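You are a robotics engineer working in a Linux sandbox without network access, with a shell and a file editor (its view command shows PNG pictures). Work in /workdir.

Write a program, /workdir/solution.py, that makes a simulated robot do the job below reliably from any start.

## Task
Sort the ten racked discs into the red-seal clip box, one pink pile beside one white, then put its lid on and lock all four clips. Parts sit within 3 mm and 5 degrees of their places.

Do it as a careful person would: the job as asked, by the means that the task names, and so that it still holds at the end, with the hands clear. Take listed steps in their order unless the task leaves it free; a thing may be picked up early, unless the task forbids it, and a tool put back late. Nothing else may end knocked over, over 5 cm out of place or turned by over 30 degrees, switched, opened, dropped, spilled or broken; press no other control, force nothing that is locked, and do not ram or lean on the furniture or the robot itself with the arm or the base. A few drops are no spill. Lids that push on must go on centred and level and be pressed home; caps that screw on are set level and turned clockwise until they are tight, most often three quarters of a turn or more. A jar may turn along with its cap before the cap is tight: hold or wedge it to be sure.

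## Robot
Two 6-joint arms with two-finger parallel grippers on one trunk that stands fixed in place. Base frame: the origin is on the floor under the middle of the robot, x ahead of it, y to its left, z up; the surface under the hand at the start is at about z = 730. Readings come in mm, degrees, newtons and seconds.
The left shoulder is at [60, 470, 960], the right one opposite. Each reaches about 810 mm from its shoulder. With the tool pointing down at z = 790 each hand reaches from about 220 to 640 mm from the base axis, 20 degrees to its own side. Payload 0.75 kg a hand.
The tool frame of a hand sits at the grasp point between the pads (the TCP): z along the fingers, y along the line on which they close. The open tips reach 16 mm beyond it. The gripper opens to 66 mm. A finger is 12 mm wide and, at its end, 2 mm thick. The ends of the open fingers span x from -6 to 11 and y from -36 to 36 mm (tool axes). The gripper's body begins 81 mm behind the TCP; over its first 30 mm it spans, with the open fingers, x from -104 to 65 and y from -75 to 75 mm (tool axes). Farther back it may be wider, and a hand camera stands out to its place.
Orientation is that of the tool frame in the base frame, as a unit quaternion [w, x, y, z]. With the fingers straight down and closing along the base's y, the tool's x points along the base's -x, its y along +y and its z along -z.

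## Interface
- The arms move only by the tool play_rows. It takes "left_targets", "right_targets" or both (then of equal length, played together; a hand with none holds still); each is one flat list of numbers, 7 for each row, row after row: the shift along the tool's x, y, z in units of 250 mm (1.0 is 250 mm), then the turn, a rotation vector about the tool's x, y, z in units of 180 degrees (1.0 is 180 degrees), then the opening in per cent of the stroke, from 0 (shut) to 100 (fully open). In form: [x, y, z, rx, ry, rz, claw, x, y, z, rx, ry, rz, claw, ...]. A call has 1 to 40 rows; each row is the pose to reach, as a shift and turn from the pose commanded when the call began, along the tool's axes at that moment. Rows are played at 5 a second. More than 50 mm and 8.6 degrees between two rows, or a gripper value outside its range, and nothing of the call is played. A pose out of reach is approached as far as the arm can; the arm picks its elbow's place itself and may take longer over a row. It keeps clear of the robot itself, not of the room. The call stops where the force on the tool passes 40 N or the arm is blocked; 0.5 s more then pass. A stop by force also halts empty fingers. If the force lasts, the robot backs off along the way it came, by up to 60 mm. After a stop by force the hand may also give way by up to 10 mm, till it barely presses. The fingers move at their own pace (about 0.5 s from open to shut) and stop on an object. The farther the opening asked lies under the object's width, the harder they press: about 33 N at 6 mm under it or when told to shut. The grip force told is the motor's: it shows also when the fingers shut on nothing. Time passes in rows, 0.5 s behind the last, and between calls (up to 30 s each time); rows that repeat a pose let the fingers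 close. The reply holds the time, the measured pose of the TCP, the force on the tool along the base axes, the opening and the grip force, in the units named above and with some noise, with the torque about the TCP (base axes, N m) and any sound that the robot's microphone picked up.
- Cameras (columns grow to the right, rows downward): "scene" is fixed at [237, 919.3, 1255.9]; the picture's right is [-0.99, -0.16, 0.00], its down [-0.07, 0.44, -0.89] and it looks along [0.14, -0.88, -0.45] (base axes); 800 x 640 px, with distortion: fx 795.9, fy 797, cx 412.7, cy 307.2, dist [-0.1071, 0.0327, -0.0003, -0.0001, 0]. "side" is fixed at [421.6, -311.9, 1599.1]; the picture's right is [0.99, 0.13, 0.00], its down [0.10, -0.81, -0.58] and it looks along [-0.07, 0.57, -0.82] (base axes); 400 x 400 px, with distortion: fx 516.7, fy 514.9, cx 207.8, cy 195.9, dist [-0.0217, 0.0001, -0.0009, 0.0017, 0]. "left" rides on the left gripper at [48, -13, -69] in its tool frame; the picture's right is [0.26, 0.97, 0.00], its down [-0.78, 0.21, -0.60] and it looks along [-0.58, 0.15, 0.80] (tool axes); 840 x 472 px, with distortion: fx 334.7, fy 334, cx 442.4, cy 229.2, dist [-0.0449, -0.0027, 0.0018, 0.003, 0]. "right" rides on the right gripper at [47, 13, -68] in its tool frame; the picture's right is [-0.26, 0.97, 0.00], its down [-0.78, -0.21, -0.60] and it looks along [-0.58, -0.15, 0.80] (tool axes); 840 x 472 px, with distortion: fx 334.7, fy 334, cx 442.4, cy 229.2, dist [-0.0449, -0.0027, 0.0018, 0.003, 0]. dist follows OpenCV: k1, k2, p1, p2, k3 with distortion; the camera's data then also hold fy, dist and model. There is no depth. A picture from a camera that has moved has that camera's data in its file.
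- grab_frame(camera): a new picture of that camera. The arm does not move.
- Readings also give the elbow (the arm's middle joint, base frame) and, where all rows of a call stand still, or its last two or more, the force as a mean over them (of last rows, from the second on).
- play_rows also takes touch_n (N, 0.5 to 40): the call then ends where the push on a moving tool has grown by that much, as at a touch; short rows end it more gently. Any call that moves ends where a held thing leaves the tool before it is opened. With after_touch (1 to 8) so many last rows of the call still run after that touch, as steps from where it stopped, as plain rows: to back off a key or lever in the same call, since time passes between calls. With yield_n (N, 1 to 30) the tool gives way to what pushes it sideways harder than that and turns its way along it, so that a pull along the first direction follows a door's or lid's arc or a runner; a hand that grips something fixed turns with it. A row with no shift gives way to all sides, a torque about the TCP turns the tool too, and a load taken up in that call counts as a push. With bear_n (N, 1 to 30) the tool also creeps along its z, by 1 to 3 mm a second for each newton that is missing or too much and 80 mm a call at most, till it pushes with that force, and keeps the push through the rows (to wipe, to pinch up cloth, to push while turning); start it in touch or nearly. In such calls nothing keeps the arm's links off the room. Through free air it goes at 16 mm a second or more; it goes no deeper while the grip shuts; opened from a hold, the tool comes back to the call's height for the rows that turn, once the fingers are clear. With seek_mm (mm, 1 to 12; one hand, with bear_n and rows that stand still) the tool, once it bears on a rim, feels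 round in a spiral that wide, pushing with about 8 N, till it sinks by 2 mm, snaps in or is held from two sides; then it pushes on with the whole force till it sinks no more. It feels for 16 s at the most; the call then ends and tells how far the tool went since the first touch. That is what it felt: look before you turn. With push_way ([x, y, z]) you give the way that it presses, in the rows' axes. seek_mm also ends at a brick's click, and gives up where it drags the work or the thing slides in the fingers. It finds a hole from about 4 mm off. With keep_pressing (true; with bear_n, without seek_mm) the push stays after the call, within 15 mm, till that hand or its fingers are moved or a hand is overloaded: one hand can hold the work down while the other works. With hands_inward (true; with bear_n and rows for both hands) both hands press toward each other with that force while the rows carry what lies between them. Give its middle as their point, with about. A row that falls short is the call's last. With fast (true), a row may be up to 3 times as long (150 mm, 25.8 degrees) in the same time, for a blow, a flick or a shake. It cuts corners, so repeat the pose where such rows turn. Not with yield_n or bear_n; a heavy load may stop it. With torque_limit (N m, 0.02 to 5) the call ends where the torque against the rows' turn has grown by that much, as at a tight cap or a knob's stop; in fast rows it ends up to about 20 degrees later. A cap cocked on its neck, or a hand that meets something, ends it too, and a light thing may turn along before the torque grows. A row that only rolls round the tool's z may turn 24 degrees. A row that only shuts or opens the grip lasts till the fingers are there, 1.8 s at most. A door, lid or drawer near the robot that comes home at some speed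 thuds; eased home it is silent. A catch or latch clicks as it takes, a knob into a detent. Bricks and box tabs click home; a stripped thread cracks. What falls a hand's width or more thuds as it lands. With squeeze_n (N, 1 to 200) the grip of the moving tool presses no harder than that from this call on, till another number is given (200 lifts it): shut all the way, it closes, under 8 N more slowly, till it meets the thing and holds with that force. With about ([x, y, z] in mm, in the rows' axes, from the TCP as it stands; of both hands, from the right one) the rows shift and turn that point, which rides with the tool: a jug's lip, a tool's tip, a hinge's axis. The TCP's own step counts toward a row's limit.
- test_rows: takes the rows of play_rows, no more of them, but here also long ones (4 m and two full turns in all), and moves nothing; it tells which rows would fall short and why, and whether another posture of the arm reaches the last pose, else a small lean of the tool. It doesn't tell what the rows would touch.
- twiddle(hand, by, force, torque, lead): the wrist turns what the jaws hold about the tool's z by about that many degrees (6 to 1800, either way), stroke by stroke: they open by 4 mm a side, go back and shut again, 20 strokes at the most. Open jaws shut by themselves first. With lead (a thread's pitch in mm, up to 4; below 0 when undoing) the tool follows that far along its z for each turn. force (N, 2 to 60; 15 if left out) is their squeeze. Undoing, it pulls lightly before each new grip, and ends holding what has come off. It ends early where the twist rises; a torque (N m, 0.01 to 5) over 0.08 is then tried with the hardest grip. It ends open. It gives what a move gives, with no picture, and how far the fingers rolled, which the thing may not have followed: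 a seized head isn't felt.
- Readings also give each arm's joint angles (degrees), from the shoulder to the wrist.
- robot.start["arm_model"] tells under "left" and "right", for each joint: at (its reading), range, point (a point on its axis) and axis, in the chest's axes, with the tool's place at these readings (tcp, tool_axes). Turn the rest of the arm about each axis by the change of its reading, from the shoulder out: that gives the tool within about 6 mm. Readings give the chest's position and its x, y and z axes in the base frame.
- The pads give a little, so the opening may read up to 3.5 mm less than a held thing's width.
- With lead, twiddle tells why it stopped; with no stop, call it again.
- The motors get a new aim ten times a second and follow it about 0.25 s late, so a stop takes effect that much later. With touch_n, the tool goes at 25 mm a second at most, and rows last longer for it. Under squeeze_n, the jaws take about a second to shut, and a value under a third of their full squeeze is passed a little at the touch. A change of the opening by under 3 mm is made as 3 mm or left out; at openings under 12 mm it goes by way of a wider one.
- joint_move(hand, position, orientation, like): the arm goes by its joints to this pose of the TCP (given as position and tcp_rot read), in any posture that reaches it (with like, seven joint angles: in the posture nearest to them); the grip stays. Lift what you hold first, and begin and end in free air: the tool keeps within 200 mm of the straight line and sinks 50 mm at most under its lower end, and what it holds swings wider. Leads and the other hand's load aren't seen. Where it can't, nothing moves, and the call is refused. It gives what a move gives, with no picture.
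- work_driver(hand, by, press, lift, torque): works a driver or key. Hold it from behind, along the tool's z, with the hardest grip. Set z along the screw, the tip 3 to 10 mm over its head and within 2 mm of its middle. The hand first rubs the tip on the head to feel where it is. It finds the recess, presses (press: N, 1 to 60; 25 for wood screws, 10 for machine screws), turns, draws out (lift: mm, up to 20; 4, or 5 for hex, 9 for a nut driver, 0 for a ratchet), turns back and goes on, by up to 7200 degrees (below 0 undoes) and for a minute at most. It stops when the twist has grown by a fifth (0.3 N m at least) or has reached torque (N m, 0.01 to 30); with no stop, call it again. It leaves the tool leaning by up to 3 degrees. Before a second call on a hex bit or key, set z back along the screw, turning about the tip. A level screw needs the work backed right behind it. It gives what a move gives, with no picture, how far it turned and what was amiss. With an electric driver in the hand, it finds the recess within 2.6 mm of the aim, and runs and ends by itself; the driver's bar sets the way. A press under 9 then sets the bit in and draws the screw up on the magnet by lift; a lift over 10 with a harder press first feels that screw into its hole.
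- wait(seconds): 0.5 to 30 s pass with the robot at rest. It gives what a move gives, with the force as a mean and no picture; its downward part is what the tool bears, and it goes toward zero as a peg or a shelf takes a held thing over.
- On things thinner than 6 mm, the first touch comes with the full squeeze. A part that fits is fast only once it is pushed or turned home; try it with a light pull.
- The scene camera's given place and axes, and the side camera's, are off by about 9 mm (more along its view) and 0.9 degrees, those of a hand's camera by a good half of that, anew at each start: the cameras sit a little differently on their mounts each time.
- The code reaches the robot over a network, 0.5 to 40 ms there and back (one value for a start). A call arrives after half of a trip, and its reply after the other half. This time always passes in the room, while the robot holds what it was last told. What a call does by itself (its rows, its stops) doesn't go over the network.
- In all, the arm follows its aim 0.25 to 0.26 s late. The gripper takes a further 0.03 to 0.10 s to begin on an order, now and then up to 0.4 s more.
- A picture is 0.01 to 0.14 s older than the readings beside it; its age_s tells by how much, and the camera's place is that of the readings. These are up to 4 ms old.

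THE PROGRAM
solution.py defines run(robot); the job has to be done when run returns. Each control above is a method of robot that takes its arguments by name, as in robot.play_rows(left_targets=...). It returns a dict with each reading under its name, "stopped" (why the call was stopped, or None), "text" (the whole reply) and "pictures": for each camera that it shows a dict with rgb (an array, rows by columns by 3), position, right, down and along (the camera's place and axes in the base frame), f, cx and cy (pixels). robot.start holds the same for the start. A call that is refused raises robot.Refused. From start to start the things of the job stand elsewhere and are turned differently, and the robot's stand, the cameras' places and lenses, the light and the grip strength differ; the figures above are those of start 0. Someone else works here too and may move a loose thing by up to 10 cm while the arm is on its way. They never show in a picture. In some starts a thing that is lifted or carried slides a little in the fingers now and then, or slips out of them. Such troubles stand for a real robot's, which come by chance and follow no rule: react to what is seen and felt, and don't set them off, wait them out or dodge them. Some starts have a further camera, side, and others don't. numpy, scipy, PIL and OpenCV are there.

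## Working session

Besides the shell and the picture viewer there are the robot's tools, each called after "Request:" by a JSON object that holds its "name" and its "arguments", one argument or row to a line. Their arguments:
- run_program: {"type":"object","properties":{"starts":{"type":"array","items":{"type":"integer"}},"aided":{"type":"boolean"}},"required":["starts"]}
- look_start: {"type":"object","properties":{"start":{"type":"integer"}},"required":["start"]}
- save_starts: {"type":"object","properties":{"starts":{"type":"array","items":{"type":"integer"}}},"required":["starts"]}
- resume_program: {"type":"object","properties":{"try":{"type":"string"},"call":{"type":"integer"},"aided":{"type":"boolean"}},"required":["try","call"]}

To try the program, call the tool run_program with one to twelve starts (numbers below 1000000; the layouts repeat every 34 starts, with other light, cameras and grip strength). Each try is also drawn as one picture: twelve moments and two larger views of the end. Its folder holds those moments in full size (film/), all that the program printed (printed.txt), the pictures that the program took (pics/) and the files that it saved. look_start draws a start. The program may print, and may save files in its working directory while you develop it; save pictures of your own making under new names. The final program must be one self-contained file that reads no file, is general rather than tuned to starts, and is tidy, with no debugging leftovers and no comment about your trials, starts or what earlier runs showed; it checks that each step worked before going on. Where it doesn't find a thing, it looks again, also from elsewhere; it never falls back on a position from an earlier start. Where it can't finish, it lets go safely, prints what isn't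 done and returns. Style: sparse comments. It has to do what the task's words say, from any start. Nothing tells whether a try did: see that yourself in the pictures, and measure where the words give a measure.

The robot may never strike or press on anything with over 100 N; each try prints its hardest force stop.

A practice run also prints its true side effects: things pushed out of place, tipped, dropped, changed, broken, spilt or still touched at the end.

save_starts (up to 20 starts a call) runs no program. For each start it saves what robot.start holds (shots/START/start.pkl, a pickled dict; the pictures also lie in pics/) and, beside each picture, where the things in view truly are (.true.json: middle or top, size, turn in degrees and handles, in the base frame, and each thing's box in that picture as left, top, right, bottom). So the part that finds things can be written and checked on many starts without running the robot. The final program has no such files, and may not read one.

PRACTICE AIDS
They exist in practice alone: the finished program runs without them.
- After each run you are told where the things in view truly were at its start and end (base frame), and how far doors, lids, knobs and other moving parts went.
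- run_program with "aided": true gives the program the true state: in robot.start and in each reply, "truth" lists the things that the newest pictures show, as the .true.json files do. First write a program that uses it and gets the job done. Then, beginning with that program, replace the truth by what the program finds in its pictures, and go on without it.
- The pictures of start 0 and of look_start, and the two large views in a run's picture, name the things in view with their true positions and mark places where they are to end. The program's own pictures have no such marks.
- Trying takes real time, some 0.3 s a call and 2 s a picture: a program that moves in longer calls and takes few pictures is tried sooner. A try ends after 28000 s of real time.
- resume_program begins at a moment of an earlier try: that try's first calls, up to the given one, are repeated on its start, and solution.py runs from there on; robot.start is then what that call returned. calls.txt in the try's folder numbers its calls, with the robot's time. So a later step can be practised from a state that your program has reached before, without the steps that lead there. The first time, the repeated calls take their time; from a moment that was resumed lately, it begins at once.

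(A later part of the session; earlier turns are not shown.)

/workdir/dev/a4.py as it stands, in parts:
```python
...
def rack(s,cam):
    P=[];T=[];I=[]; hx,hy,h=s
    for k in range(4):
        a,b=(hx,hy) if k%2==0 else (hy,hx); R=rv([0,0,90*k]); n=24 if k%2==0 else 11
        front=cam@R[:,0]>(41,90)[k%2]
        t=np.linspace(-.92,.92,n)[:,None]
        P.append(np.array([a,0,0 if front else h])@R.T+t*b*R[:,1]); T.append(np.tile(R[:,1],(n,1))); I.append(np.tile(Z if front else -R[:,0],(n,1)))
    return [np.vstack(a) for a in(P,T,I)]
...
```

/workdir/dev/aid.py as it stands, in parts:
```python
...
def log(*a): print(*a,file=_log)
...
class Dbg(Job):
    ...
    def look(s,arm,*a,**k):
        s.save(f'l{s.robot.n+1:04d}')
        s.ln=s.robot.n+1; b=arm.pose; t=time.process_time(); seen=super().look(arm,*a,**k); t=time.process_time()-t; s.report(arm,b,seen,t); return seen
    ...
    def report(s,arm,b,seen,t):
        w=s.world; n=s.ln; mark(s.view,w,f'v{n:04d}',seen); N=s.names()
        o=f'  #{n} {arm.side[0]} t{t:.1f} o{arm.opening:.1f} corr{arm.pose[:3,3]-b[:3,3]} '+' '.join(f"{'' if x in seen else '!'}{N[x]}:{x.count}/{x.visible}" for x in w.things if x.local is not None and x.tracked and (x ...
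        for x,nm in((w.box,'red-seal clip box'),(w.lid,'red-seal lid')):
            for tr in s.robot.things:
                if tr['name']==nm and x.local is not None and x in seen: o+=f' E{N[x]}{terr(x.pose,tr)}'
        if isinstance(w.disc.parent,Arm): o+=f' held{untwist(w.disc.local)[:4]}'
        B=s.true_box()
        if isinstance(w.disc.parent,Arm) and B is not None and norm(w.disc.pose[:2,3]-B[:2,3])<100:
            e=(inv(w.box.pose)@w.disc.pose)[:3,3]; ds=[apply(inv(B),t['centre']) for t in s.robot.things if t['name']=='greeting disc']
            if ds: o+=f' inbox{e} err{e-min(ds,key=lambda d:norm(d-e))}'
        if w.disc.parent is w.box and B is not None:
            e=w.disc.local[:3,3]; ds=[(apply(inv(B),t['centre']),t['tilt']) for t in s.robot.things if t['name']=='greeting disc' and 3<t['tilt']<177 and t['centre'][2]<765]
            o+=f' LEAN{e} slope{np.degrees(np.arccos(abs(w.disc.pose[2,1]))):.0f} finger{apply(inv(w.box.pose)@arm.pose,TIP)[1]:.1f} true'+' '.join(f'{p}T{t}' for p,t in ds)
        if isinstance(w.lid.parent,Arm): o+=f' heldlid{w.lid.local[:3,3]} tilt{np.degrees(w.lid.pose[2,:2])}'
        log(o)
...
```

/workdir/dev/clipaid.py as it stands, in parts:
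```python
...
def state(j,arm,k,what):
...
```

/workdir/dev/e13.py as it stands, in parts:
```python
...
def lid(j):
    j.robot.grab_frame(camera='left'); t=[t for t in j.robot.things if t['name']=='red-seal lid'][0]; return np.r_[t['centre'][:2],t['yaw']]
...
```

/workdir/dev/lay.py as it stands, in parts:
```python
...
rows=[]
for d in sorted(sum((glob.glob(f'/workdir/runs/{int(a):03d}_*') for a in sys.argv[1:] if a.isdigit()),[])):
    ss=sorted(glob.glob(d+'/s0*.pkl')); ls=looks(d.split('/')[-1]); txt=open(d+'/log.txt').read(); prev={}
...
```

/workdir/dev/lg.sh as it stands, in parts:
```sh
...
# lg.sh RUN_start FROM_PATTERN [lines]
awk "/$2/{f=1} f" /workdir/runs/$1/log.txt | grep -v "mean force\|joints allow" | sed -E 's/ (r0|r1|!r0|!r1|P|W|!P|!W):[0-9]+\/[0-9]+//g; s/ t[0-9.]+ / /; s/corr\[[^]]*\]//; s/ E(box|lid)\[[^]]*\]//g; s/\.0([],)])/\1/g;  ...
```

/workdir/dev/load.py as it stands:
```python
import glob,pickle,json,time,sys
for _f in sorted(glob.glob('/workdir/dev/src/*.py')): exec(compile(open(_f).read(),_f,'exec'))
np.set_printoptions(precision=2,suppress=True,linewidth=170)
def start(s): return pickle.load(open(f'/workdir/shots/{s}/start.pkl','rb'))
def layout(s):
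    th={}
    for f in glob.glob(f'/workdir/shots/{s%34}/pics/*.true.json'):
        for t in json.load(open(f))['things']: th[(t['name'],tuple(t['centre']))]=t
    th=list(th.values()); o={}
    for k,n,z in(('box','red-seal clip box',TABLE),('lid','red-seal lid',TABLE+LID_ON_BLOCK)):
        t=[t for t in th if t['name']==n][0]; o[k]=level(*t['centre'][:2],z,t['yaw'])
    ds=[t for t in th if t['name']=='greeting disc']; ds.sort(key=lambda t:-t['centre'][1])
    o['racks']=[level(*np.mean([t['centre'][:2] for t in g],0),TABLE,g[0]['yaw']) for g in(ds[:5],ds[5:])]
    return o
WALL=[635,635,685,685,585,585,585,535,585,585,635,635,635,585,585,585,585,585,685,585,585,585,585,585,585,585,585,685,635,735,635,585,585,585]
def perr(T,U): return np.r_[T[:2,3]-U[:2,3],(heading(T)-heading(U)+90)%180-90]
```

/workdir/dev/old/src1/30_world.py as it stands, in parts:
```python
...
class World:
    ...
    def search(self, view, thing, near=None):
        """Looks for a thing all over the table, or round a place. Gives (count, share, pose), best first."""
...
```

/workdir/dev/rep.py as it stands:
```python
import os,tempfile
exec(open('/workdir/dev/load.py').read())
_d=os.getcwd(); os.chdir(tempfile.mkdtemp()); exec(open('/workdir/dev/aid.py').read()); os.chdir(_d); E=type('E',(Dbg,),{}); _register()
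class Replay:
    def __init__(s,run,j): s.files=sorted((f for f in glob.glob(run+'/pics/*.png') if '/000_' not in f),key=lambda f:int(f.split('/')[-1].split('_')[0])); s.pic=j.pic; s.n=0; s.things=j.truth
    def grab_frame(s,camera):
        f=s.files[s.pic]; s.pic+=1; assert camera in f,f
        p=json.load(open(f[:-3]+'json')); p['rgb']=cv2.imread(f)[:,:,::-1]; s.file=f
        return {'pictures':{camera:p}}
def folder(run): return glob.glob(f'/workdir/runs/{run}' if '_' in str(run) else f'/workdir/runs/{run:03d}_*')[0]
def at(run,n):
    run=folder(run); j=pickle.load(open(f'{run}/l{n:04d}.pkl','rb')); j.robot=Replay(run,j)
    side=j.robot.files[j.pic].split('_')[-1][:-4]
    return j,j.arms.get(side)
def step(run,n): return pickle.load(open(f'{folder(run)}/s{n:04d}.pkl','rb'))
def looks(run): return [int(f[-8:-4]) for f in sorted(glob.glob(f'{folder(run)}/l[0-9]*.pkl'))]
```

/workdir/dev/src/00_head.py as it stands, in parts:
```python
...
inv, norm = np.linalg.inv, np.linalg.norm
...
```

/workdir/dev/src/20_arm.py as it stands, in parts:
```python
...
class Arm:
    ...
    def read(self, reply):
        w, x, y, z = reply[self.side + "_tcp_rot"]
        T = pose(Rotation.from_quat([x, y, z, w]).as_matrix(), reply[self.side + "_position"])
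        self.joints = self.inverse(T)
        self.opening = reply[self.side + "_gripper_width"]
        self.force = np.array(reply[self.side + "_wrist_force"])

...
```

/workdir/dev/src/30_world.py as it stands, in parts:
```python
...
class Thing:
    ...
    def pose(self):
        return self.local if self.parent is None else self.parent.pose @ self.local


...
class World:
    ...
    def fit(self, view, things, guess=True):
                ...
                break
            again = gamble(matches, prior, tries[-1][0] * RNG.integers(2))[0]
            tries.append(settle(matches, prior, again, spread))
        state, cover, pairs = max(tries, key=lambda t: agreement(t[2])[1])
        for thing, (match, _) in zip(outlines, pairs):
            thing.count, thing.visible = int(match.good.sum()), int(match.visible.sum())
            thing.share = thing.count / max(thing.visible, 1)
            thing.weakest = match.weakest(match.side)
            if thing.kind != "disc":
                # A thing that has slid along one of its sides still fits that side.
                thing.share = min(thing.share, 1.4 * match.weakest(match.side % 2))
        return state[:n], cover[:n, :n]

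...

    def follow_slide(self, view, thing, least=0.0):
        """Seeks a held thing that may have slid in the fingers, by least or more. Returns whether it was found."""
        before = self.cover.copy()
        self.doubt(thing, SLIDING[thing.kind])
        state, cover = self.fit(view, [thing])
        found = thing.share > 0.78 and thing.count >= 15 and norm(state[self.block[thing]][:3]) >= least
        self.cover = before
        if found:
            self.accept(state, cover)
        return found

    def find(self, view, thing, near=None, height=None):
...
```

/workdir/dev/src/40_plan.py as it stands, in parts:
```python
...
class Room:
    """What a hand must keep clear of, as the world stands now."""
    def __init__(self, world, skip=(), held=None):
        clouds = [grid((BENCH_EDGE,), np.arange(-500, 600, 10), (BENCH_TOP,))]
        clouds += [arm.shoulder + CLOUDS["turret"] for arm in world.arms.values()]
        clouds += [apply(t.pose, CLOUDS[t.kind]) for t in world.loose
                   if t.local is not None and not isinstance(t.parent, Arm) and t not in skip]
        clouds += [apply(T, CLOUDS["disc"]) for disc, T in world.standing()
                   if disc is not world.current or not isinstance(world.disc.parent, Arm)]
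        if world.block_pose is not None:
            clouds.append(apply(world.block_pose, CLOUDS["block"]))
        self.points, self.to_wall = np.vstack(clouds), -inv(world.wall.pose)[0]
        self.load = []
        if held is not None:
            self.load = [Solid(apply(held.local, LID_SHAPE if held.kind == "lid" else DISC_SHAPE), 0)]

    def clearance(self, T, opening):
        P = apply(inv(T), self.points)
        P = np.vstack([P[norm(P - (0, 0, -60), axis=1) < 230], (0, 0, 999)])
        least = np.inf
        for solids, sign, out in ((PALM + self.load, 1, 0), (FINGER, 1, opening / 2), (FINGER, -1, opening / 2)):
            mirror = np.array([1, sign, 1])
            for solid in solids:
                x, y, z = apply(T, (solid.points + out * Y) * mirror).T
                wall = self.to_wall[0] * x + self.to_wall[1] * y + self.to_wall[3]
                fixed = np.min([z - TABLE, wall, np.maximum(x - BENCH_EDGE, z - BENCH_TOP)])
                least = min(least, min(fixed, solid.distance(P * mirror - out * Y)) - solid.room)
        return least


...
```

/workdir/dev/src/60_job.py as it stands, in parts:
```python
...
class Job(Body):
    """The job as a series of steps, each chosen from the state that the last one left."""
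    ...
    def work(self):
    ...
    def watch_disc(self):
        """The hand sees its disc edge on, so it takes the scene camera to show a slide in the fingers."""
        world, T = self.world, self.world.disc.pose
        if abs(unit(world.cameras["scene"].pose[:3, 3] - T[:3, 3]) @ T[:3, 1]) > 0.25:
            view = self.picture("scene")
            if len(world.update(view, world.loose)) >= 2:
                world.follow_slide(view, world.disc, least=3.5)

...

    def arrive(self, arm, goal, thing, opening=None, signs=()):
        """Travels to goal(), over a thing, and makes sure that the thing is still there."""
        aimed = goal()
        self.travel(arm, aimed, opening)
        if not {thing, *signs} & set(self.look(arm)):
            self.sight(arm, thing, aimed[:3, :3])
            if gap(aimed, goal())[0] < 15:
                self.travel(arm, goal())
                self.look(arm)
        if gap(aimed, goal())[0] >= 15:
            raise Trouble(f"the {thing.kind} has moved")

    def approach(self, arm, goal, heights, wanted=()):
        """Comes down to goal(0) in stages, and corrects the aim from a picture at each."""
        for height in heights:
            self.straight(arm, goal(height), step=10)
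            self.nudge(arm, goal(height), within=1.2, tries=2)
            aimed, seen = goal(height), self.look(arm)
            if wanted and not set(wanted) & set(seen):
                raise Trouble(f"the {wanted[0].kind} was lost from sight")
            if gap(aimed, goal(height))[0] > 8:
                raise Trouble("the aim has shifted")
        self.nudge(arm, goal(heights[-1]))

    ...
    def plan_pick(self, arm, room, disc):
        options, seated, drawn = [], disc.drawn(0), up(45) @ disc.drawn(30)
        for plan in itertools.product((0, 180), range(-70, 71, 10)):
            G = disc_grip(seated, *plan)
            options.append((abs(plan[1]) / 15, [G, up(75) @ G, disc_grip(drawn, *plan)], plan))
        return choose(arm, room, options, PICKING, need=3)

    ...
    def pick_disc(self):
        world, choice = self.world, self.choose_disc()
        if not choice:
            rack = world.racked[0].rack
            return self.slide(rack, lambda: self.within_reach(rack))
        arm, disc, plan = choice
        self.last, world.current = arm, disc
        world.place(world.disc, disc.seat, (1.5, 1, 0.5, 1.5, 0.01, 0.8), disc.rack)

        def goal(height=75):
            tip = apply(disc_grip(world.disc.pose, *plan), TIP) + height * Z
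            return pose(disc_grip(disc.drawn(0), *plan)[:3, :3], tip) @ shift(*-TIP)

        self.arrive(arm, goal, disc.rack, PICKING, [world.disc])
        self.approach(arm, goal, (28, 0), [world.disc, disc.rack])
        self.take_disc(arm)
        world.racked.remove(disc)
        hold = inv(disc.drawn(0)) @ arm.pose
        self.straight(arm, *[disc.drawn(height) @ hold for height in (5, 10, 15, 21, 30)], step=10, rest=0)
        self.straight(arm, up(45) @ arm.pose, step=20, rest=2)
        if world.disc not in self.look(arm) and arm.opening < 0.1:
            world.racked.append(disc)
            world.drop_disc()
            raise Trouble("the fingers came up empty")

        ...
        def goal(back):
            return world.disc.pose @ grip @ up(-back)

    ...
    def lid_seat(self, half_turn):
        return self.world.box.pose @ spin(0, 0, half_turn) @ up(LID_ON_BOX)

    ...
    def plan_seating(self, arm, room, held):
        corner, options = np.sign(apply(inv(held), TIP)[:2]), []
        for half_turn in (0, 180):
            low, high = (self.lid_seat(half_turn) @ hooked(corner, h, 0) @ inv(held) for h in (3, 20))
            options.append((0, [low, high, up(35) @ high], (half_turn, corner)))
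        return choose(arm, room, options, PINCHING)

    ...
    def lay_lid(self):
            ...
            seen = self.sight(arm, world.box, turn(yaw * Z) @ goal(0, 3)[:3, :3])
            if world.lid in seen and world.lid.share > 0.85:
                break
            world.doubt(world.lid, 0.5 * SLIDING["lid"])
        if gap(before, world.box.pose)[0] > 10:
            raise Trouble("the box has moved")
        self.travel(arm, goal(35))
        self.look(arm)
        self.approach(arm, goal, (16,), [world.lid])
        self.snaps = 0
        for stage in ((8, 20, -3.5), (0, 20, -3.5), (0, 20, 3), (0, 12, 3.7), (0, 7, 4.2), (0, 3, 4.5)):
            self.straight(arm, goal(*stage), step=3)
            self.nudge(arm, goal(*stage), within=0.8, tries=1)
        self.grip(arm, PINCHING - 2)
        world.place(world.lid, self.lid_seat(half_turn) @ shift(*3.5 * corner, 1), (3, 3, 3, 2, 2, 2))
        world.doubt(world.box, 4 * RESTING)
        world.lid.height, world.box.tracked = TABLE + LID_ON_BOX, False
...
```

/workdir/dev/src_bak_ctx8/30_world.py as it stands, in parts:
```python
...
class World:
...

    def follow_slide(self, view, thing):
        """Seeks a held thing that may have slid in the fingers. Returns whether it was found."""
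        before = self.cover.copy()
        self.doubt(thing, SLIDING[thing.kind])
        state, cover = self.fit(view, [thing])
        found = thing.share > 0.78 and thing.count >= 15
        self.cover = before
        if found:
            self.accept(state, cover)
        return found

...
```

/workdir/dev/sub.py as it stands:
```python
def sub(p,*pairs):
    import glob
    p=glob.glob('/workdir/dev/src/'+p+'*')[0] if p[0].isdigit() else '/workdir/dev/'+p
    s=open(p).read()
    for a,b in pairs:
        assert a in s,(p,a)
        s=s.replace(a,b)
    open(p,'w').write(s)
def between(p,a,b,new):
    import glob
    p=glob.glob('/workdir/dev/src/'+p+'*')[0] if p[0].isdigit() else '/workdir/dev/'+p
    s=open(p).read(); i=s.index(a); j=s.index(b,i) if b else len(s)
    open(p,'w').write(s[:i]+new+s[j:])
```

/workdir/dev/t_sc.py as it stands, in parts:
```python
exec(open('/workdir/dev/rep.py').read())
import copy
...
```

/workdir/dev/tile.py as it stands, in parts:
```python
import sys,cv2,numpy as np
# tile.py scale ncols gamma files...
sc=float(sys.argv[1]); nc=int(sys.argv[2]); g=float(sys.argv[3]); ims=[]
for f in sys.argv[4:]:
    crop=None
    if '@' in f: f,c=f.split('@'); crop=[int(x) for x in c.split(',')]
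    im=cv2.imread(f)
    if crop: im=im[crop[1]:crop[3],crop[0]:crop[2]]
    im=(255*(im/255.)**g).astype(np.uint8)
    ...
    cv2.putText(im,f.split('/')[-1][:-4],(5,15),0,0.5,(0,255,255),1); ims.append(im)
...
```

View /workdir/dev/m.png

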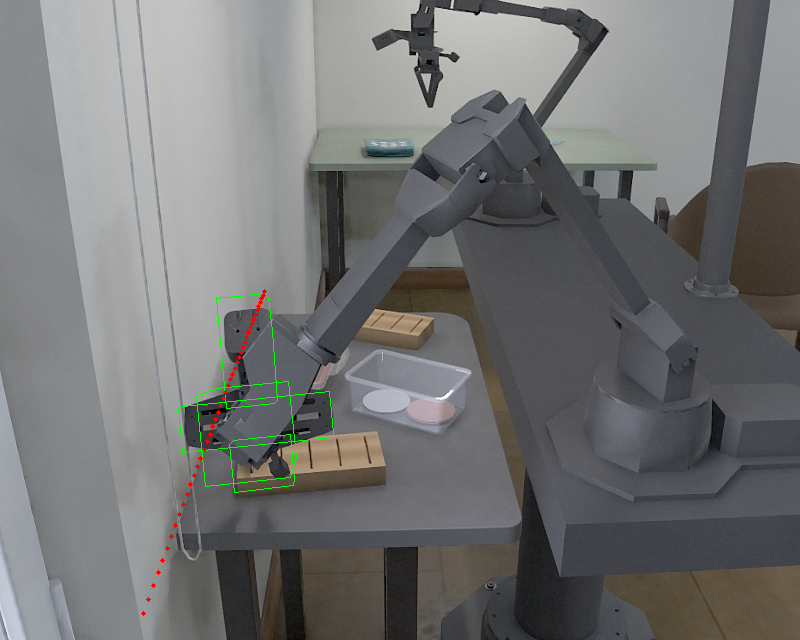

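```bash
cd /workdir; awk '/== #358 /,/== #3[89][0-9] lay/' runs/060_start109/log.txt | cut -c1-150 | head -14; echo; awk '/== #485 /,/== #5[3-9][0-9] lock/' runs/060_start111/log.txt | sed -E 's/!?(r0|r1|P|W):[0-9/]+ //g' | cut -c1-190 | head -32; echo; grep -E "plan|true piles|LEAN|slide \[ ?-?[1-9]" runs/060_start107/log.txt | sed -E 's/.*(LEAN.*)/\1/; s/\(np.float64\([0-9.]*\), //' | cut -c1-190 | head -30
```

```text
== #358 pick_disc t=442 wall=538,97,-0.7,s15 0.21
  #361 l t0.2 o20.2 corr[ 1.7  1.1 -0. ] disc:17/19
  #363 l t0.1 o20.2 corr[0. 0. 0.] !r1:23/47 !disc:0/34
TROUBLE the disc was lost from sight
== #364 pick_disc t=458 wall=539,98,-0.5,s15 0.21
  #367 r t0.1 o20.0 corr[-0.9 -0.7  1. ] r1:75/79 lid:71/77 disc:38/38 Elid[ 4.3 -1.2  0. ]
  #369 r t0.1 o20.0 corr[ 0.6 -0.3  0.3] r1:60/61 lid:24/24 disc:36/38 Elid[ 4.5 -1.   0.1]
  #371 r t0.1 o20.0 corr[ 0.1 -0.1 -0.4] r1:31/31 !lid:15/18 disc:38/38
  #378 r t0.1 o0.1 corr[-0.3  0.1 -0.4] r1:57/60 box:21/24 disc:34/34 Ebox[4.8 0.5 0.2] held[ 4.5 -0.2 37.  -0.3]
== #378 lay_disc t=482 wall=540,99,-0.4,s15 0.20
  plan pink (np.float64(5.063612495101317), (0, 32, 0))
  scene#381 r0:102/102 r1:45/76 box:108/125 lid:157/160 disc:50/50 slide [0. 0. 0.]
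  #380 r t0.5 o0.1 corr[ 1.8  1.1 -1.3] r0:102/102 !r1:45/76 box:108/125 !lid:157/160 disc:50/50 P:41/60 W:56/60 Ebox[ 4.8 -0.2  0.1] held[ 4.5 -0.3 3
  scene#386 r0:102/102 r1:32/78 box:117/129 lid:158/160 disc:29/50 slide [ 0. -0. -0.]

== #485 lay_lid t=553 wall=582,11,0.6,s14 
  #487 l t0.1 o15.5 corr[0.  0.1 0.1] box:111/111 lid:77/81 Ebox[-1.8 -1.1  0.8] Elid[-3.5 -0.7  0.3] heldlid[-12.5  83.1  22.8] tilt[ -3.1 -12.3]
  #489 l t0.1 o15.5 corr[ 0.  -0.3  0.2] lid:57/81 Elid[-2.2 -1.   0.5] heldlid[-12.4  83.2  22.7] tilt[4.3 7. ]
  #492 l t0.2 o15.5 corr[ 0.  -0.1  0. ] !lid:57/80 heldlid[-12.4  83.2  22.7] tilt[4.6 7. ]
TROUBLE the lid was lost from sight
== #493 lay_lid t=564 wall=582,11,0.6,s14 
  #495 l t0.2 o15.3 corr[-0.   0.2 -0. ] box:107/107 lid:74/79 Ebox[-1.7 -1.   0.8] Elid[-3.  -0.7 -0.3] heldlid[-12.3  83.3  22.5] tilt[ -2.9 -12.3]
  #497 l t0.1 o15.3 corr[ 0.1 -0.3  0.2] !box:11/11 lid:56/79 Elid[-1.4 -0.8  0.3] heldlid[-12.2  83.4  22.5] tilt[4.4 7. ]
  #501 l t0.2 o15.3 corr[ 0.  -0.1  0. ] !lid:56/79 heldlid[-12.2  83.4  22.5] tilt[4.7 7. ]
TROUBLE the lid was lost from sight
== #502 lay_lid t=574 wall=582,11,0.6,s14 
  #504 l t0.1 o15.3 corr[ 0.1 -0.5  0.2] box:71/71 lid:62/79 Ebox[-1.8 -1.   0.7] Elid[-3.3 -0.9 -0.4] heldlid[-12.1  83.5  22.4] tilt[1.1 1.7]
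  #506 l t0.1 o15.3 corr[ 0.1  0.2 -0. ] box:79/79 lid:44/78 Ebox[-1.9 -1.1  0.7] Elid[-3.5 -0.8  0.3] heldlid[-12.1  83.6  22.2] tilt[1.  2.1]
  #508 l t0.1 o15.3 corr[ 0.1  0.3 -0. ] box:109/113 lid:75/79 Ebox[-1.9 -1.1  0.8] Elid[-1.  -0.7 -0.6] heldlid[-12.1  83.9  21.9] tilt[1.5 1.7]
  #510 l t0.1 o15.3 corr[ 0.  -0.3  0.1] !box:10/10 lid:57/80 Elid[-1.2 -0.5 -0.6] heldlid[-11.9  84.1  22.2] tilt[4.4 6.8]
  #514 l t0.2 o15.3 corr[ 0.  -0.1  0. ] !lid:57/79 heldlid[-11.9  84.1  22.2] tilt[4.6 7. ]
TROUBLE the lid was lost from sight
== #515 lay_lid t=594 wall=582,11,0.6,s14 
  #517 l t0.2 o15.3 corr[-0.1  0.1 -0.1] box:105/105 lid:72/80 Ebox[-1.8 -1.1  0.7] Elid[-2.1 -0.7 -0.5] heldlid[-11.8  84.4  22.3] tilt[ -3.  -12.4]
  #519 l t0.1 o15.3 corr[ 0.1 -0.3  0.2] !box:10/10 lid:56/80 Elid[-0.8 -1.1 -0.5] heldlid[-11.7  84.5  22.3] tilt[4.1 6.9]
  #523 l t0.1 o15.3 corr[-0.   0.  -0.1] lid:57/80 Elid[-1.  -0.6 -0.6] heldlid[-11.7  84.6  22.3] tilt[4.5 6.9]
  #541 l t0.1 o66.1 corr[0.3 0.  0.1] lid:133/137 Elid[-1.7 -1.6  0.8]
  #543 l t0.1 o66.1 corr[ 0.   0.2 -0.1] lid:124/130 Elid[-1.7 -1.7  0.8]
  misfit 3.1 [ 4.8  5.3 64.5 -1.7  0.6  1.1] [([328.0, 106.0, 760.0], -42.0, 0), ([327.0, 105.0, 794.0], -42.0, 2)]
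  misfit 3.1 [ 4.8  5.3 64.5 -1.7  0.6  1.1] [([328.0, 106.0, 760.0], -42.0, 0), ([327.0, 105.0, 794.0], -42.0, 2)]
  #545 l t0.1 o59.9 corr[ 0.3 -0.3  0. ] lid:90/97 Elid[-1.8 -1.4  0.8]
   #549 play_rows None ['heard: snap']
  #552 l t0.1 o66.1 corr[ 0.1 -0.   0.2] lid:130/146 Elid[-1.7 -1.5  0.9]
  #554 l t0.1 o66.1 corr[-0.   0.1  0.1] lid:134/139 Elid[-1.7 -1.5  0.8]
  misfit 1.1 [ 3.4  3.8 64.1 -0.6  0.   1. ] [([329.0, 105.0, 760.0], -42.0, 0), ([329.0, 105.0, 792.0], -42.0, 0)]
== #554 lock_clip t=651 wall=583,11,0.6,s14 

  plan pink (0, 24, 0))
LEAN[36.2  0.4  7.7] slope7 finger-0.4 true[36.   1.5  8. ]T172
  plan pink (0, 24, 0))
LEAN[36.3 -0.3 10. ] slope10 finger3.9 true[36.6  0.6 10. ]T170
  true piles [36.   1.5  3. ] [36.   1.5  5. ]
  plan pink (0, 24, 0))
LEAN[36.5  0.5 12.4] slope11 finger0.3 true[37.4  1.2 13. ]T168
  true piles [36.   1.5  3. ] [36.   1.5  5. ] [36.   1.5  6. ]
  plan white (0, 24, 180))
LEAN[-36.5  -2.4  10.2] slope15 finger-1.7 true[-37.4  -1.2  12. ]T14
LEAN[-36.8  -1.1  10.6] slope15 finger1.9 true[-37.2   0.2  12. ]T15
LEAN[-37.2  -0.8  11.1] slope16 finger2.9 true[-37.2   0.2  13. ]T16
  true piles [-35.2  -0.9   3. ] [36.   1.5  3. ] [35.2  0.9  5. ] [36.   1.5  6. ]
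  plan white (0, 24, 180))
LEAN[-36.3  -0.5  12. ] slope15 finger1.3 true[-37.2   0.2  14. ]T16
  true piles [-36.8  -2.    3. ] [-35.8  -0.1   5. ] [36.   1.5  3. ] [35.2  0.9  5. ] [36.   1.5  6. ]
  plan white (0, 24, 180))
LEAN[-35.9  -1.2  10.8] slope11 finger1.9 true[-35.8  -0.1  12. ]T11
LEAN[-36.    0.4   9.6] slope9 finger5.2 true[-35.6   1.3  11. ]T8
  true piles [-35.4  -2.3   3. ] [-35.8  -0.1   5. ] [-35.6   1.3   6. ] [36.6  0.6  3. ] [36.6  0.6  5. ] [36.   1.5  6. ]
  plan white (0, 24, 180))
LEAN[-36.   -0.   12.1] slope11 finger0.0 true[-36.4   0.8  13. ]T10
  true piles [-35.4  -2.3   3. ] [-35.8  -0.1   5. ] [-35.6   1.3   6. ] [-35.8  -0.1   7. ] [36.6  0.6  3. ] [36.6  0.6  5. ] [36.   1.5  6. ]
  plan pink (0, 24, 0))
LEAN[36.8  1.5 14.7] slope13 finger2.3 true[36.8  2.  15. ]T167
LEAN[37.1  0.9 14.3] slope12 finger0.8 true[37.4  1.2 14. ]T168
LEAN[37.1  1.  14.2] slope12 finger0.9 true[36.8  2.  14. ]T168
  true piles [-35.4  -2.3   3. ] [-35.2  -0.9   5. ] [-35.6   1.3   6. ] [-35.8  -0.1   7. ] [36.6  0.6  3. ] [36.6  0.6  5. ] [36.   1.5  6. ] [36.2  2.9  7. ]
  plan pink (0, 24, 0))
  scene#349 r0:34/34 r1:103/103 box:118/127 lid:136/160 disc:31/36 slide [ 3.9  0.  -5.9]
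```

```bash
cd /workdir; R=runs/060_start107; awk '/scene#349/{p=1} p' <(grep -B8 -A22 "scene#349" $R/log.txt) | sed -E 's/!?(r0|r1|lid):[0-9/]+ //g; s/Elid\[[^]]*\] //' | cut -c1-230; grep -B7 "scene#349" $R/log.txt | sed -E 's/!?(r0|r1|lid):[0-9/]+ //g; s/Elid\[[^]]*\] //' | cut -c1-200;  python3 dev/tile.py 0.62 3 0.9 runs/060_start109/v0361.jpg runs/060_start109/v0363.jpg runs/060_start111/v0492.jpg $R/w0349.jpg@300,200,700,450 $R/v0348.jpg
```

```text
  scene#349 box:118/127 disc:31/36 slide [ 3.9  0.  -5.9]
  #348 l t0.5 o0.2 corr[-0.  -0.1  0.1] box:118/127 disc:31/36 P:56/60 W:33/35 Ebox[ 7.3 -1.3  0.7] held[ 6.5  0.2 27.2  0.1] inbox[52.9  3.7 46.9] err[-2.3  3.2  3.9]
  #356 l t0.2 o28.5 corr[-0.5 -0.7  0.4] box:40/57 disc:39/47 !P:16/31 W:27/27 Ebox[ 5.7 -3.1  1. ] LEAN[36.   2.2 14.2] slope9 finger-2.1 true[31.1 -7.1  6. ]T176 [30.7 -4.9  7. ]T176 [35.  -0.5  9. ]T176 [35.7  3.7 13. ]T171
  #358 l t0.2 o28.5 corr[-0.   0.1 -0.2] box:37/54 disc:38/47 !P:3/31 W:24/26 Ebox[ 5.7 -3.1  0.9] LEAN[36.1  1.7 14.4] slope8 finger-3.7 true[-35.8  -0.1   8. ]T4 [36.2  2.9 12. ]T173
  #360 l t0.3 o28.5 corr[ 0.  -0.1 -0.1] box:37/54 disc:41/47 !P:3/27 W:18/25 Ebox[ 5.7 -3.1  0.9] LEAN[36.1  1.9 14.4] slope7 finger-3.6 true[-35.6   1.3   9. ]T7 [36.2  2.9 12. ]T174
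  #365 l t0.2 o66.0 corr[ 0.1 -0.1  0.3] box:147/148 !P:26/60 !W:22/60 Ebox[ 4.9 -3.8  0.8] Elid[ 6.3 -0.9  0.2]
  #367 l t0.1 o66.0 corr[-0.3  0.2  0. ] box:132/135 !P:26/60 W:35/60 Ebox[ 5.  -3.4  0.8] Elid[ 6.1 -1.1  0.2]
  #369 l t0.2 o66.0 corr[-0.2 -0.5 -0. ] box:137/137 !P:31/60 !W:15/60 Ebox[ 5.2 -3.3  0.8] Elid[ 6.1 -1.3  0.3]
  true piles [-35.8  -0.1   3. ] [-36.2   2.1   4. ] [-36.    3.5   6. ] [-36.2   2.1   7. ]T1 [36.1 -7.1  3. ] [31.9 -6.5  6. ]T176 [31.5 -4.3  8. ]T176 [36.   1.5  9. ]T176 [36.2  2.9 10. ]T176
  est piles [array([35.3,  0. ]), array([-35.3,   0.7])] ASTRAY
== #369 pick_disc t=434 wall=588,140,-0.2,s10 0.20
  #371 l t0.1 o20.2 corr[ 0.   0.3 -0.2] disc:30/30
  #375 l t0.1 o20.2 corr[-0.1  0.1 -0.2] disc:38/38
  #379 l t0.1 o20.2 corr[ 0.   0.1 -0. ] disc:38/38
  #386 l t0.1 o0.2 corr[-0.4 -0.2  0. ] disc:31/31 held[ 3.   0.  33.4  0.3]
== #386 lay_disc t=454 wall=588,140,-0.2,s10 0.19
  plan pink (np.float64(2.3765144026083402), (0, 24, 0))
  scene#389 box:149/160 disc:36/42 slide [ 0. -0.  0.]
  #388 l t0.5 o0.2 corr[-0.2 -0.6  0.2] box:149/160 disc:36/42 P:43/52 W:30/41 Ebox[ 5.6 -2.9  0.7] held[ 3.   0.2 33.3  0.1] inbox[ 45.1   1.4 120. ] err[ 1.1 -1.  -1. ]
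  scene#394 box:128/136 disc:40/41 slide [ 0. -0.  0.]
  #393 l t0.6 o0.2 corr[ 0.1 -0.4  0. ] box:128/136 disc:40/41 P:48/60 W:30/43 Ebox[ 5.8 -2.6  0.7] held[ 3.   0.2 33.3  0.2] inbox[52.6 -0.2 63.3] err[ 1.  -0.7 -0.7]
  scene#397 box:126/131 disc:31/37 slide [ 3.3  0.  -4.8]
  #396 l t0.5 o0.2 corr[ 0.1 -0.  -0.1] box:126/131 disc:31/37 P:44/60 W:23/34 Ebox[ 5.9 -2.5  0.7] held[ 6.2  0.2 28.5  0.2] inbox[54.3  3.6 47.6] err[-1.1  1.6  3.6]
  #337 l t0.1 o0.2 corr[-0.6 -0.2 -0. ] disc:29/31 held[ 2.5  0.1 33.1  0.3]
== #337 lay_disc t=396 wall=588,140,-0.2,s10 0.19 0.19
  plan pink (np.float64(2.2840119813568296), (0, 24, 0))
  scene#340 box:149/160 disc:41/42 slide [ 0. -0.  0.]
  #339 l t0.5 o0.2 corr[ 0.3 -0.2 -0.2] box:149/160 disc:41/42 P:49/50 W:36/41 Ebox[ 7.2 -1.6  0.7] held[ 2.5  0.2 33.   0.1] inbox[ 44.1  -0.1 116.6] err[-0.3 -0.2 -1.4]
  scene#344 box:127/135 disc:41/41 slide [ 0. -0.  0.]
  #343 l t0.5 o0.2 corr[ 0.  -0.4 -0.2] box:127/135 disc:41/41 P:56/56 W:37/42 Ebox[ 7.3 -1.4  0.7] held[ 2.5  0.2 33.   0.1] inbox[52.3 -0.5 62.4] err[ 0.1 -0.1 -1.6]
  scene#349 box:118/127 disc:31/36 slide [ 3.9  0.  -5.9]
```

View /workdir/dev/m.png

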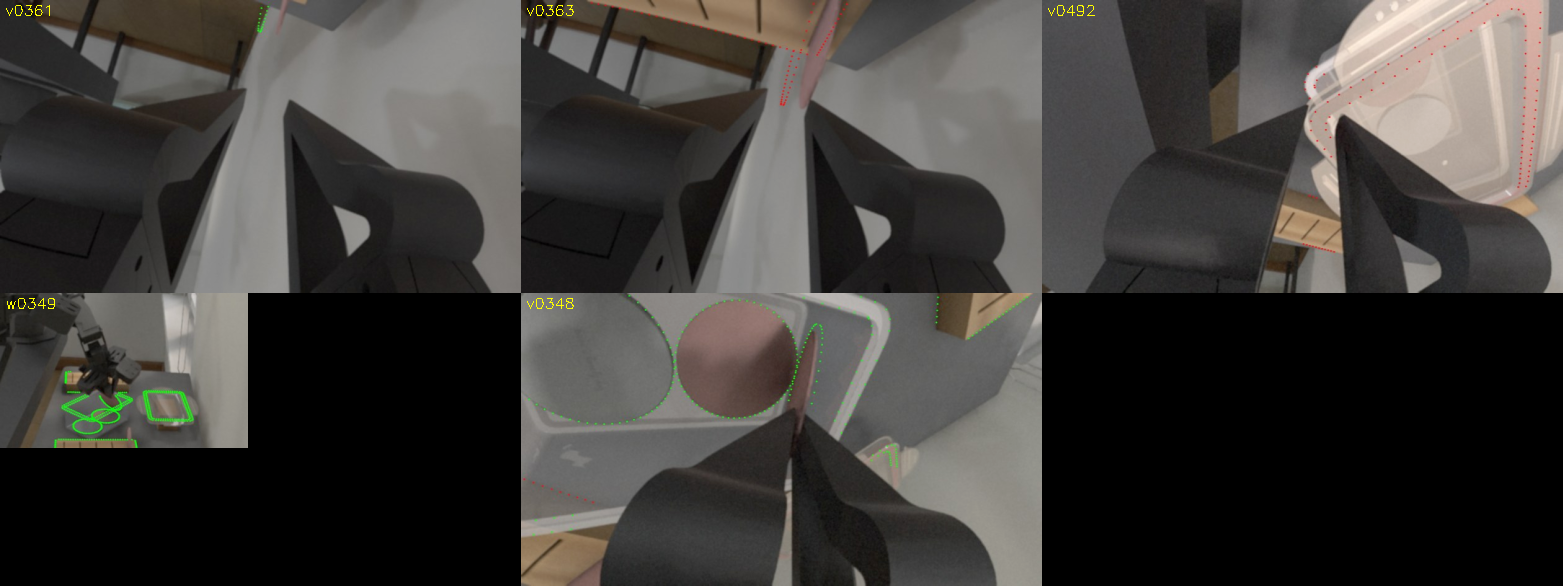

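```bash
cd /workdir; grep -H "scene#" runs/060_*/log.txt | grep -v -E "slide \[ ?-?0\. +-?0\. +-?0\.\]" | sed -E 's/(r0|r1|lid|box):[0-9/]+ //g' | cut -c6-200; grep -c "scene#" runs/060_*/log.txt | cut -d: -f2 | tr '\n' ' '; echo; for s in 114 115 107 103; do echo "--$s"; awk '/== #[0-9]+ lay_lid/{n++} n==1' runs/060_start$s/log.txt | sed -E 's/!?(r0|r1|P|W):[0-9/]+ //g; s/ t[0-9.]+ / /' | cut -c1-175 | awk '/misfit/{m++} m<2' | head -9; done
```

```text
060_start107/log.txt:  scene#349 disc:31/36 slide [ 3.9  0.  -5.9]
060_start107/log.txt:  scene#397 disc:31/37 slide [ 3.3  0.  -4.8]
060_start108/log.txt:  scene#387 disc:32/39 slide [ 1.5  0.  -5.9]
060_start111/log.txt:  scene#135 disc:33/38 slide [ 1.1 -0.  -4.2]
060_start111/log.txt:  scene#418 disc:34/38 slide [ 0.4 -0.  -3.8]
30 30 26 30 27 30 4 35 14 0 30 0 
--114
== #395 lay_lid t=456 wall=635,108,1.7,s11 
  #397 l o15.2 corr[-0.2 -0.3  0.3] box:45/46 lid:60/61 Ebox[-0.5  6.7  1.2] Elid[-4.7  8.3 -0.3] heldlid[-12.4  83.   15.5] tilt[-0.2  2.3]
  #399 l o15.2 corr[0.  0.  0.1] lid:55/61 Elid[-1.1  6.3 -0.4] heldlid[-12.5  82.8  15. ] tilt[4.3 7.3]
  #402 l o15.2 corr[-0.  -0.1  0.1] lid:55/60 Elid[-1.1  6.1 -0. ] heldlid[-12.5  82.7  14.7] tilt[4.4 7.6]
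  #420 l o66.0 corr[-0.3 -0.5 -0.1] lid:132/132 Elid[-0.8  5.9  1.5]
  #422 l o66.0 corr[ 0.2 -0.2 -0. ] lid:125/128 Elid[-0.9  6.   1.4]
  misfit 5.5 [  -1.3   -5.3   66.5   -1.     3.3 -178.7] [([378.0, 74.0, 760.0], 6.0, 0), ([380.0, 70.0, 795.0], 6.0, 2)]
--115
== #445 lay_lid t=501 wall=590,104,-0.3,s15 
  #447 l o15.3 corr[ 0.5 -0.7  0.5] box:105/106 lid:50/53 Ebox[ 7.5 -3.9 -0.1] Elid[ 7.  -1.4 -0.5] heldlid[18.  83.6 23.1] tilt[-1.5  1.9]
  #449 l o15.3 corr[-0.3 -0.4 -0.1] !box:14/14 lid:52/53 Elid[ 6.4 -2.8 -0.7] heldlid[18.  83.6 23.1] tilt[-4.6  6.1]
  #453 l o15.3 corr[-0.  -0.1 -0. ] !box:12/12 lid:52/53 Elid[ 6.9 -2.8 -0.3] heldlid[17.9 83.6 23.2] tilt[-4.9  6.4]
  #472 l o66.0 corr[-0.1  0.1 -0.1] lid:131/135 Elid[ 6.2 -3.2 -0.2]
  #475 l o66.0 corr[ 0.5  0.3 -0.2] lid:132/135 Elid[ 7.  -3.3  0. ]
  misfit 5.4 [   5.8   -7.7   66.6   -2.     2.  -179.9] [([312.0, 187.0, 760.0], 34.0, 0), ([317.0, 185.0, 795.0], 33.0, 2)]
--107
== #431 lay_lid t=506 wall=587,140,-0.2,s10 
  #433 l o15.4 corr[0.1 0.4 0.5] box:103/104 lid:70/83 Ebox[ 5.8 -2.7  0.6] Elid[ 5.6 -2.2 -0.2] heldlid[-17.2  82.1  22.5] tilt[1.3 2.2]
  #435 l o15.4 corr[-0.2  0.1  0. ] box:90/92 lid:74/83 Ebox[ 5.8 -2.6  0.7] Elid[ 5.8 -2.4 -0.7] heldlid[-16.9  83.4  23.3] tilt[1.3 2.5]
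  #437 l o15.4 corr[ 0.2 -0.2 -0.1] !box:10/10 lid:66/83 Elid[ 5.3 -4.7 -0.4] heldlid[-16.8  83.9  23.6] tilt[4.8 7.4]
  #441 l o15.4 corr[0. 0. 0.] !box:10/10 lid:68/83 Elid[ 6.4 -4.6 -0.5] heldlid[-16.8  84.1  23.8] tilt[4.6 7.3]
  #458 l o66.0 corr[-0.   0.5 -0.2] lid:137/141 Elid[ 5.3 -2.1  1. ]
  #460 l o66.0 corr[-0.1  0.  -0.1] lid:127/128 Elid[ 5.6 -2.3  0.9]
  misfit 4.4 [ 2.1  4.2 65.3 -1.9 -0.8  0.1] [([330.0, 115.0, 760.0], -127.0, 0), ([328.0, 116.0, 795.0], -126.0, 2)]
--103
== #398 lay_lid t=493 wall=635,39,-0.1,s10 
  #400 l o15.3 corr[-0.1  0.4  0.1] box:35/43 lid:59/65 Ebox[ 0.7 -2.7 -0.3] Elid[ 0.  -1.3 -0.8] heldlid[-15.2  82.7  15.6] tilt[-12.5   5.3]
  #402 l o15.3 corr[ 0.2 -0.2  0.1] lid:64/66 Elid[ 0.6 -2.5 -1. ] heldlid[-15.2  82.5  15.3] tilt[3.9 7.2]
  #406 l o15.3 corr[ 0.  -0.1  0. ] lid:63/67 Elid[ 0.5 -2.3 -0.8] heldlid[-15.3  82.3  15.2] tilt[4.4 7.2]
  #422 l o65.8 corr[ 0.1  0.3 -0.2] lid:122/122 Elid[ 1.4 -2.7 -0.5]
  #424 l o65.8 corr[ 0.  -0.5 -0.2] lid:138/139 Elid[ 1.5 -2.8 -0.5]
  misfit 0.9 [ 1.5  2.9 64.3  0.  -0.3  0.8] [([347.0, 58.0, 760.0], 104.0, 0), ([347.0, 57.0, 794.0], -76.0, 1)]
```

```bash
cd /workdir; python3 - <<'E'
exec(open('dev/sub.py').read())
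sub('30',
('''    def follow_slide(self, view, thing, least=0.0):
        """Seeks a held thing that may have slid in the fingers, by least or more. Returns whether it was found."""
''','''    def follow_slide(self, view, thing):
        """Seeks a held thing that may have slid in the fingers. Returns whether it was found."""
'''),
('''        found = thing.share > 0.78 and thing.count >= 15 and norm(state[self.block[thing]][:3]) >= least
''','''        found = thing.share > 0.78 and thing.count >= 15
        if thing is self.disc:
            # The box's rim can pass for the edge of a disc that sits higher, but a disc only slides downward.
            move = thing.pose[:3, :3] @ state[self.block[thing]][:3]
            found = found and norm(move) > 3.5 and move[2] < 0
'''),
('''            if thing.kind != "disc":
                # A thing''','''            if thing.kind != "disc" and not isinstance(thing.parent, Arm):
                # A thing'''))
sub('40',
('''        self.load = []
''','''        racks = [rack.pose[1, 3] for rack in world.racks if rack.local is not None]
        self.sides = np.add(sorted(racks) if len(racks) == 2 else (-200, 370), (-100, 100))
        self.load = []
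'''),
('''                wall = self.to_wall[0] * x + self.to_wall[1] * y + self.to_wall[3]
''','''                # Cords and fittings may hang on the wall to either side of the work.
                fittings = np.minimum(abs(y - np.clip(y, *self.sides)), 40)
                wall = self.to_wall[0] * x + self.to_wall[1] * y + self.to_wall[3] - fittings
'''))
sub('60',
('world.follow_slide(view, world.disc, least=3.5)','world.follow_slide(view, world.disc)'),
('''            if wanted and not set(wanted) & set(seen):
''','''            count, visible = (sum(thing.count for thing in wanted), sum(thing.visible for thing in wanted))
            if not set(wanted) & set(seen) and count < 0.8 * visible:
'''),
('''    def arrive(self, arm, goal, thing, opening=None, signs=()):
        """Travels to goal(), over a thing, and makes sure that the thing is still there."""''',
'''    def arrive(self, arm, goal, thing, opening=None, sign=None):
        """Travels to goal(), over a thing, and makes sure that the thing, or a sign of it, is still there."""'''),
('''        if not {thing, *signs} & set(self.look(arm)):
''','''        if (sign or thing) not in self.look(arm):
'''),
('PICKING, [world.disc])','PICKING, world.disc)'),
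('options.append((abs(plan[1]) / 15, [G,','options.append((abs(plan[1]) / 15 + max(abs(plan[1]) - 40, 0) / 6, [G,'))
E
ls -t dev/*.py | head -50 | xargs -n1 basename | tr '\n' ' '; cat dev/clipaid.py; python3 - <<'E'
import glob,re
tot=0;miss=[]
for f in sorted(glob.glob('/workdir/runs/0[56][089]_*/log.txt')):
    for b in open(f).read().split('\n== ')[1:]:
        if 'pick_disc' in b[:20]:
            l=[x for x in b.split('\n') if x.startswith('  #')]
            if l:
                tot+=1; m=re.search(r'(!?)disc:(\d+)/(\d+)',l[0])
                if not m or m[1]: miss.append(f.split('/')[-2][9:]+':'+(m[0] if m else 'none'))
print(tot,len(miss),miss)
E
```

```text
p1.py aid.py t_sc2.py t_sc.py t_let.py t_slip2.py t_slip.py t_rack.py t_haze2.py t_mount4.py t_mount3.py t_mount2.py t_mount.py t_f.py t_lean.py discs.py e24.py sweep.py e23.py e22.py cyc.py e21.py e20.py kraw.py e19.py kst.py phase.py lay.py sumr.py smoke.py kstat.py e18.py jolt.py e17.py e16.py piles.py e15.py t_wall6.py t_wall5.py t_plan.py load.py t_wall4.py t_wall3.py e14.py t_wall2.py t_haze.py e13.py e12.py e8.py e11.py def flaps(j): return ' '.join(f"{t['name'][8:11]}{t['now']:.1f}" for t in j.robot.things if 'dot' in t['name'])
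def state(j,arm,k,what):
    rep=j.robot.last
    v=j.picture(arm.side); mark(v,j.world,f'v{j.robot.n:04d}'); w=j.world
    F=inv(w.lid.pose@spin(0,0,90*k)@shift(HINGE[k%2],0,0))@arm.pose
    tips=sorted((apply(F,TIP+s*arm.opening/2*Y) for s in(1,-1)),key=lambda p:p[0])
    log(f'  #{j.robot.n}',what,f"o{arm.opening:.1f} g{rep[arm.side+'_grasp_force']:.0f} f{arm.force@(w.lid.pose@spin(0,0,90*k))[:3,:3]} in{tips[0][::2]} out{tips[1][::2]} roll{np.degrees(np.arcsin(-F[0,2])):.1f}",flaps(j),[(t['centre'],t['tilt']) for t in j.robot.things if t['name'].startswith('red-seal')])


300 15 ['45:none', '72:!disc:3/38', '72:!disc:2/38', '72:!disc:1/38', '72:!disc:2/38', '72:!disc:0/38', '72:!disc:0/38', '72:!disc:0/38', '96:!disc:12/29', '108:none', '109:none', '111:!disc:0/28', '111:!disc:0/29', '111:!disc:3/28', '111:!disc:13/25']
```

```bash
cd /workdir; python3 - <<'E'
exec(open('dev/sub.py').read())
sub('30',('if thing.kind != "disc" and not isinstance(thing.parent, Arm):','if thing.kind != "disc":'))
sub('60',('self.approach(arm, goal, (16,), [world.lid])','self.approach(arm, goal, (16,))'))
E
cat > dev/seat.py <<'E'
exec(open('/workdir/dev/rep.py').read())
for d in sorted(sum((glob.glob(f'/workdir/runs/{int(a):03d}_*') for a in sys.argv[1:]),[])):
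    txt=open(d+'/log.txt').read()
    for b in txt.split('\n== ')[1:]:
        if not re.match(r'#\d+ lay_lid',b) or 'misfit' not in b: continue
        n=int(b.split()[0][1:]); j=step(d.split('/')[-1],n); w=j.world; arm=w.lid.parent
        best=Job.plan_seating(j,arm,Room(w,[w.box]),w.lid.local); ht,c=best[1]; S=j.lid_seat(ht); R=S[:2,:2]*c
        first=b[:b.index('misfit')]; m=re.search(r'misfit (\S+) \[.*?\] (\[.*\])',b); tr=eval(m[2])
        B0=[t for t in j.truth if t['name']=='red-seal clip box']; B0=B0[0] if B0 else None
        eb=re.findall(r'Ebox\[(.*?)\]',first); hl=re.findall(r'Elid\[([^]]*)\] heldlid',first)
        e=np.array(hl[-1].split(),float)-np.array(eb[-1].split(),float) if eb and hl else np.zeros(3)
        o=''
        if len(tr)==2: o=f'lid-box {(np.subtract(tr[1][0],tr[0][0])[:2])@R} dz{tr[1][0][2]-760:.0f} yaw{((tr[1][1]-tr[0][1]+90)%180-90)*c[0]*c[1]:.0f} boxmoved {(np.subtract(tr[0][0],B0["centre"])[:2])@R if B0 else None}'
        print(d[-3:].strip('t'),arm.side[0],'SNAP' if 'heard: snap' in first else 'no  ',m[1],o,'esterr',e[:2]@R,round(e[2]*c[0]*c[1],1),'rubs',b.count('misfit')//2)
E
python3 dev/seat.py 58 59 60
```

```text
70 l no   1.1 lid-box [-1.   0.2] dz33 yaw0 boxmoved [2.3 1.6] esterr [0.6 0.2] -1.6 rubs 1
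83 l no   5.3 lid-box [3. 6.] dz35 yaw-2 boxmoved [0. 0.] esterr [ 1.1 -1.7] 0.8 rubs 2
83 l no   0.9 lid-box [-1. -0.] dz32 yaw0 boxmoved [5. 5.] esterr [-0.8 -1.1] 0.1 rubs 1
87 l no   0.7 lid-box [0.9 1.1] dz32 yaw0 boxmoved [1.6 3.2] esterr [-0.  -1.3] -1.2 rubs 1
91 l SNAP 1.5 lid-box [0. 0.] dz32 yaw-0 boxmoved [2.1 3.6] esterr [0.1 0.7] -0.1 rubs 0
101 l SNAP 1.4 lid-box [0. 0.] dz32 yaw0 boxmoved [0.2 2.2] esterr [ 1.  -1.4] -0.2 rubs 0
72 l no   0.6 lid-box [0. 0.] dz32 yaw0 boxmoved [5.2 4.2] esterr [ 0.3 -0.8] -0.9 rubs 1
78 l SNAP 1.0 lid-box [0. 0.] dz32 yaw0 boxmoved [1.9 2.1] esterr [-0.1  0.1] -0.5 rubs 0
96 r SNAP 0.7 lid-box [0. 0.] dz32 yaw-0 boxmoved [3.6 3.4] esterr [1.6 0.3] -0.6 rubs 0
97 l no   0.4 lid-box [1. 1.] dz32 yaw1 boxmoved [1.9 3.1] esterr [0.7 0.3] -0.4 rubs 0
99 l no   0.2 lid-box [ 0.9 -0.4] dz32 yaw-0 boxmoved [3.8 3.9] esterr [0.1 0.3] -0.2 rubs 0
102 l SNAP 0.1 lid-box [0. 0.] dz32 yaw-0 boxmoved [4.1 4.4] esterr [ 0.2 -0.6] 0.7 rubs 0
103 l no   0.9 lid-box [-1.   0.2] dz34 yaw0 boxmoved [2.8 3.5] esterr [0.4 0.1] -0.5 rubs 2
105 l no   0.6 lid-box [-0.9  0.4] dz32 yaw0 boxmoved [5.1 4.3] esterr [ 0.1 -0.8] -0.5 rubs 1
107 l no   4.4 lid-box [-0.3  2.2] dz35 yaw1 boxmoved [2.4 1.7] esterr [-1.3 -1.6] -1.2 rubs 2
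108 l no   0.1 lid-box [ 0.9 -0.5] dz32 yaw-0 boxmoved [4.7 4.2] esterr [-0.2  0.4] 0.8 rubs 0
109 l SNAP -0.2 lid-box [0. 0.] dz32 yaw0 boxmoved [3.6 4. ] esterr [-0.5  1.1] -1.4 rubs 0
110 r no   1.1 lid-box [0. 0.] dz32 yaw-0 boxmoved [4.8 3.7] esterr [0.  0.6] -0.5 rubs 1
111 l no   3.1 lid-box [0.1 1.4] dz34 yaw0 boxmoved [5.1 3.3] esterr [-0.3 -0.9] -1.3 rubs 1
114 l no   5.5 lid-box [-1.6  4.2] dz35 yaw0 boxmoved [3.1 0.7] esterr [0.7 0.5] -1.2 rubs 2
114 l no   4.0 lid-box [0.4 4. ] dz34 yaw-1 boxmoved [4.3 2.6] esterr [0.5 0. ] -2.0 rubs 2
115 l no   5.4 lid-box [3.1 4.4] dz35 yaw1 boxmoved [2.3 3.9] esterr [ 0.1 -1.2] 0.2 rubs 2
115 l SNAP 1.0 lid-box [0. 0.] dz32 yaw0 boxmoved [5.9 3.2] esterr [0.4 0.7] -1.1 rubs 0
96 r SNAP 0.3 lid-box [0. 0.] dz32 yaw-0 boxmoved [3.7 2.4] esterr [1.2 0.9] -1.2 rubs 0
```

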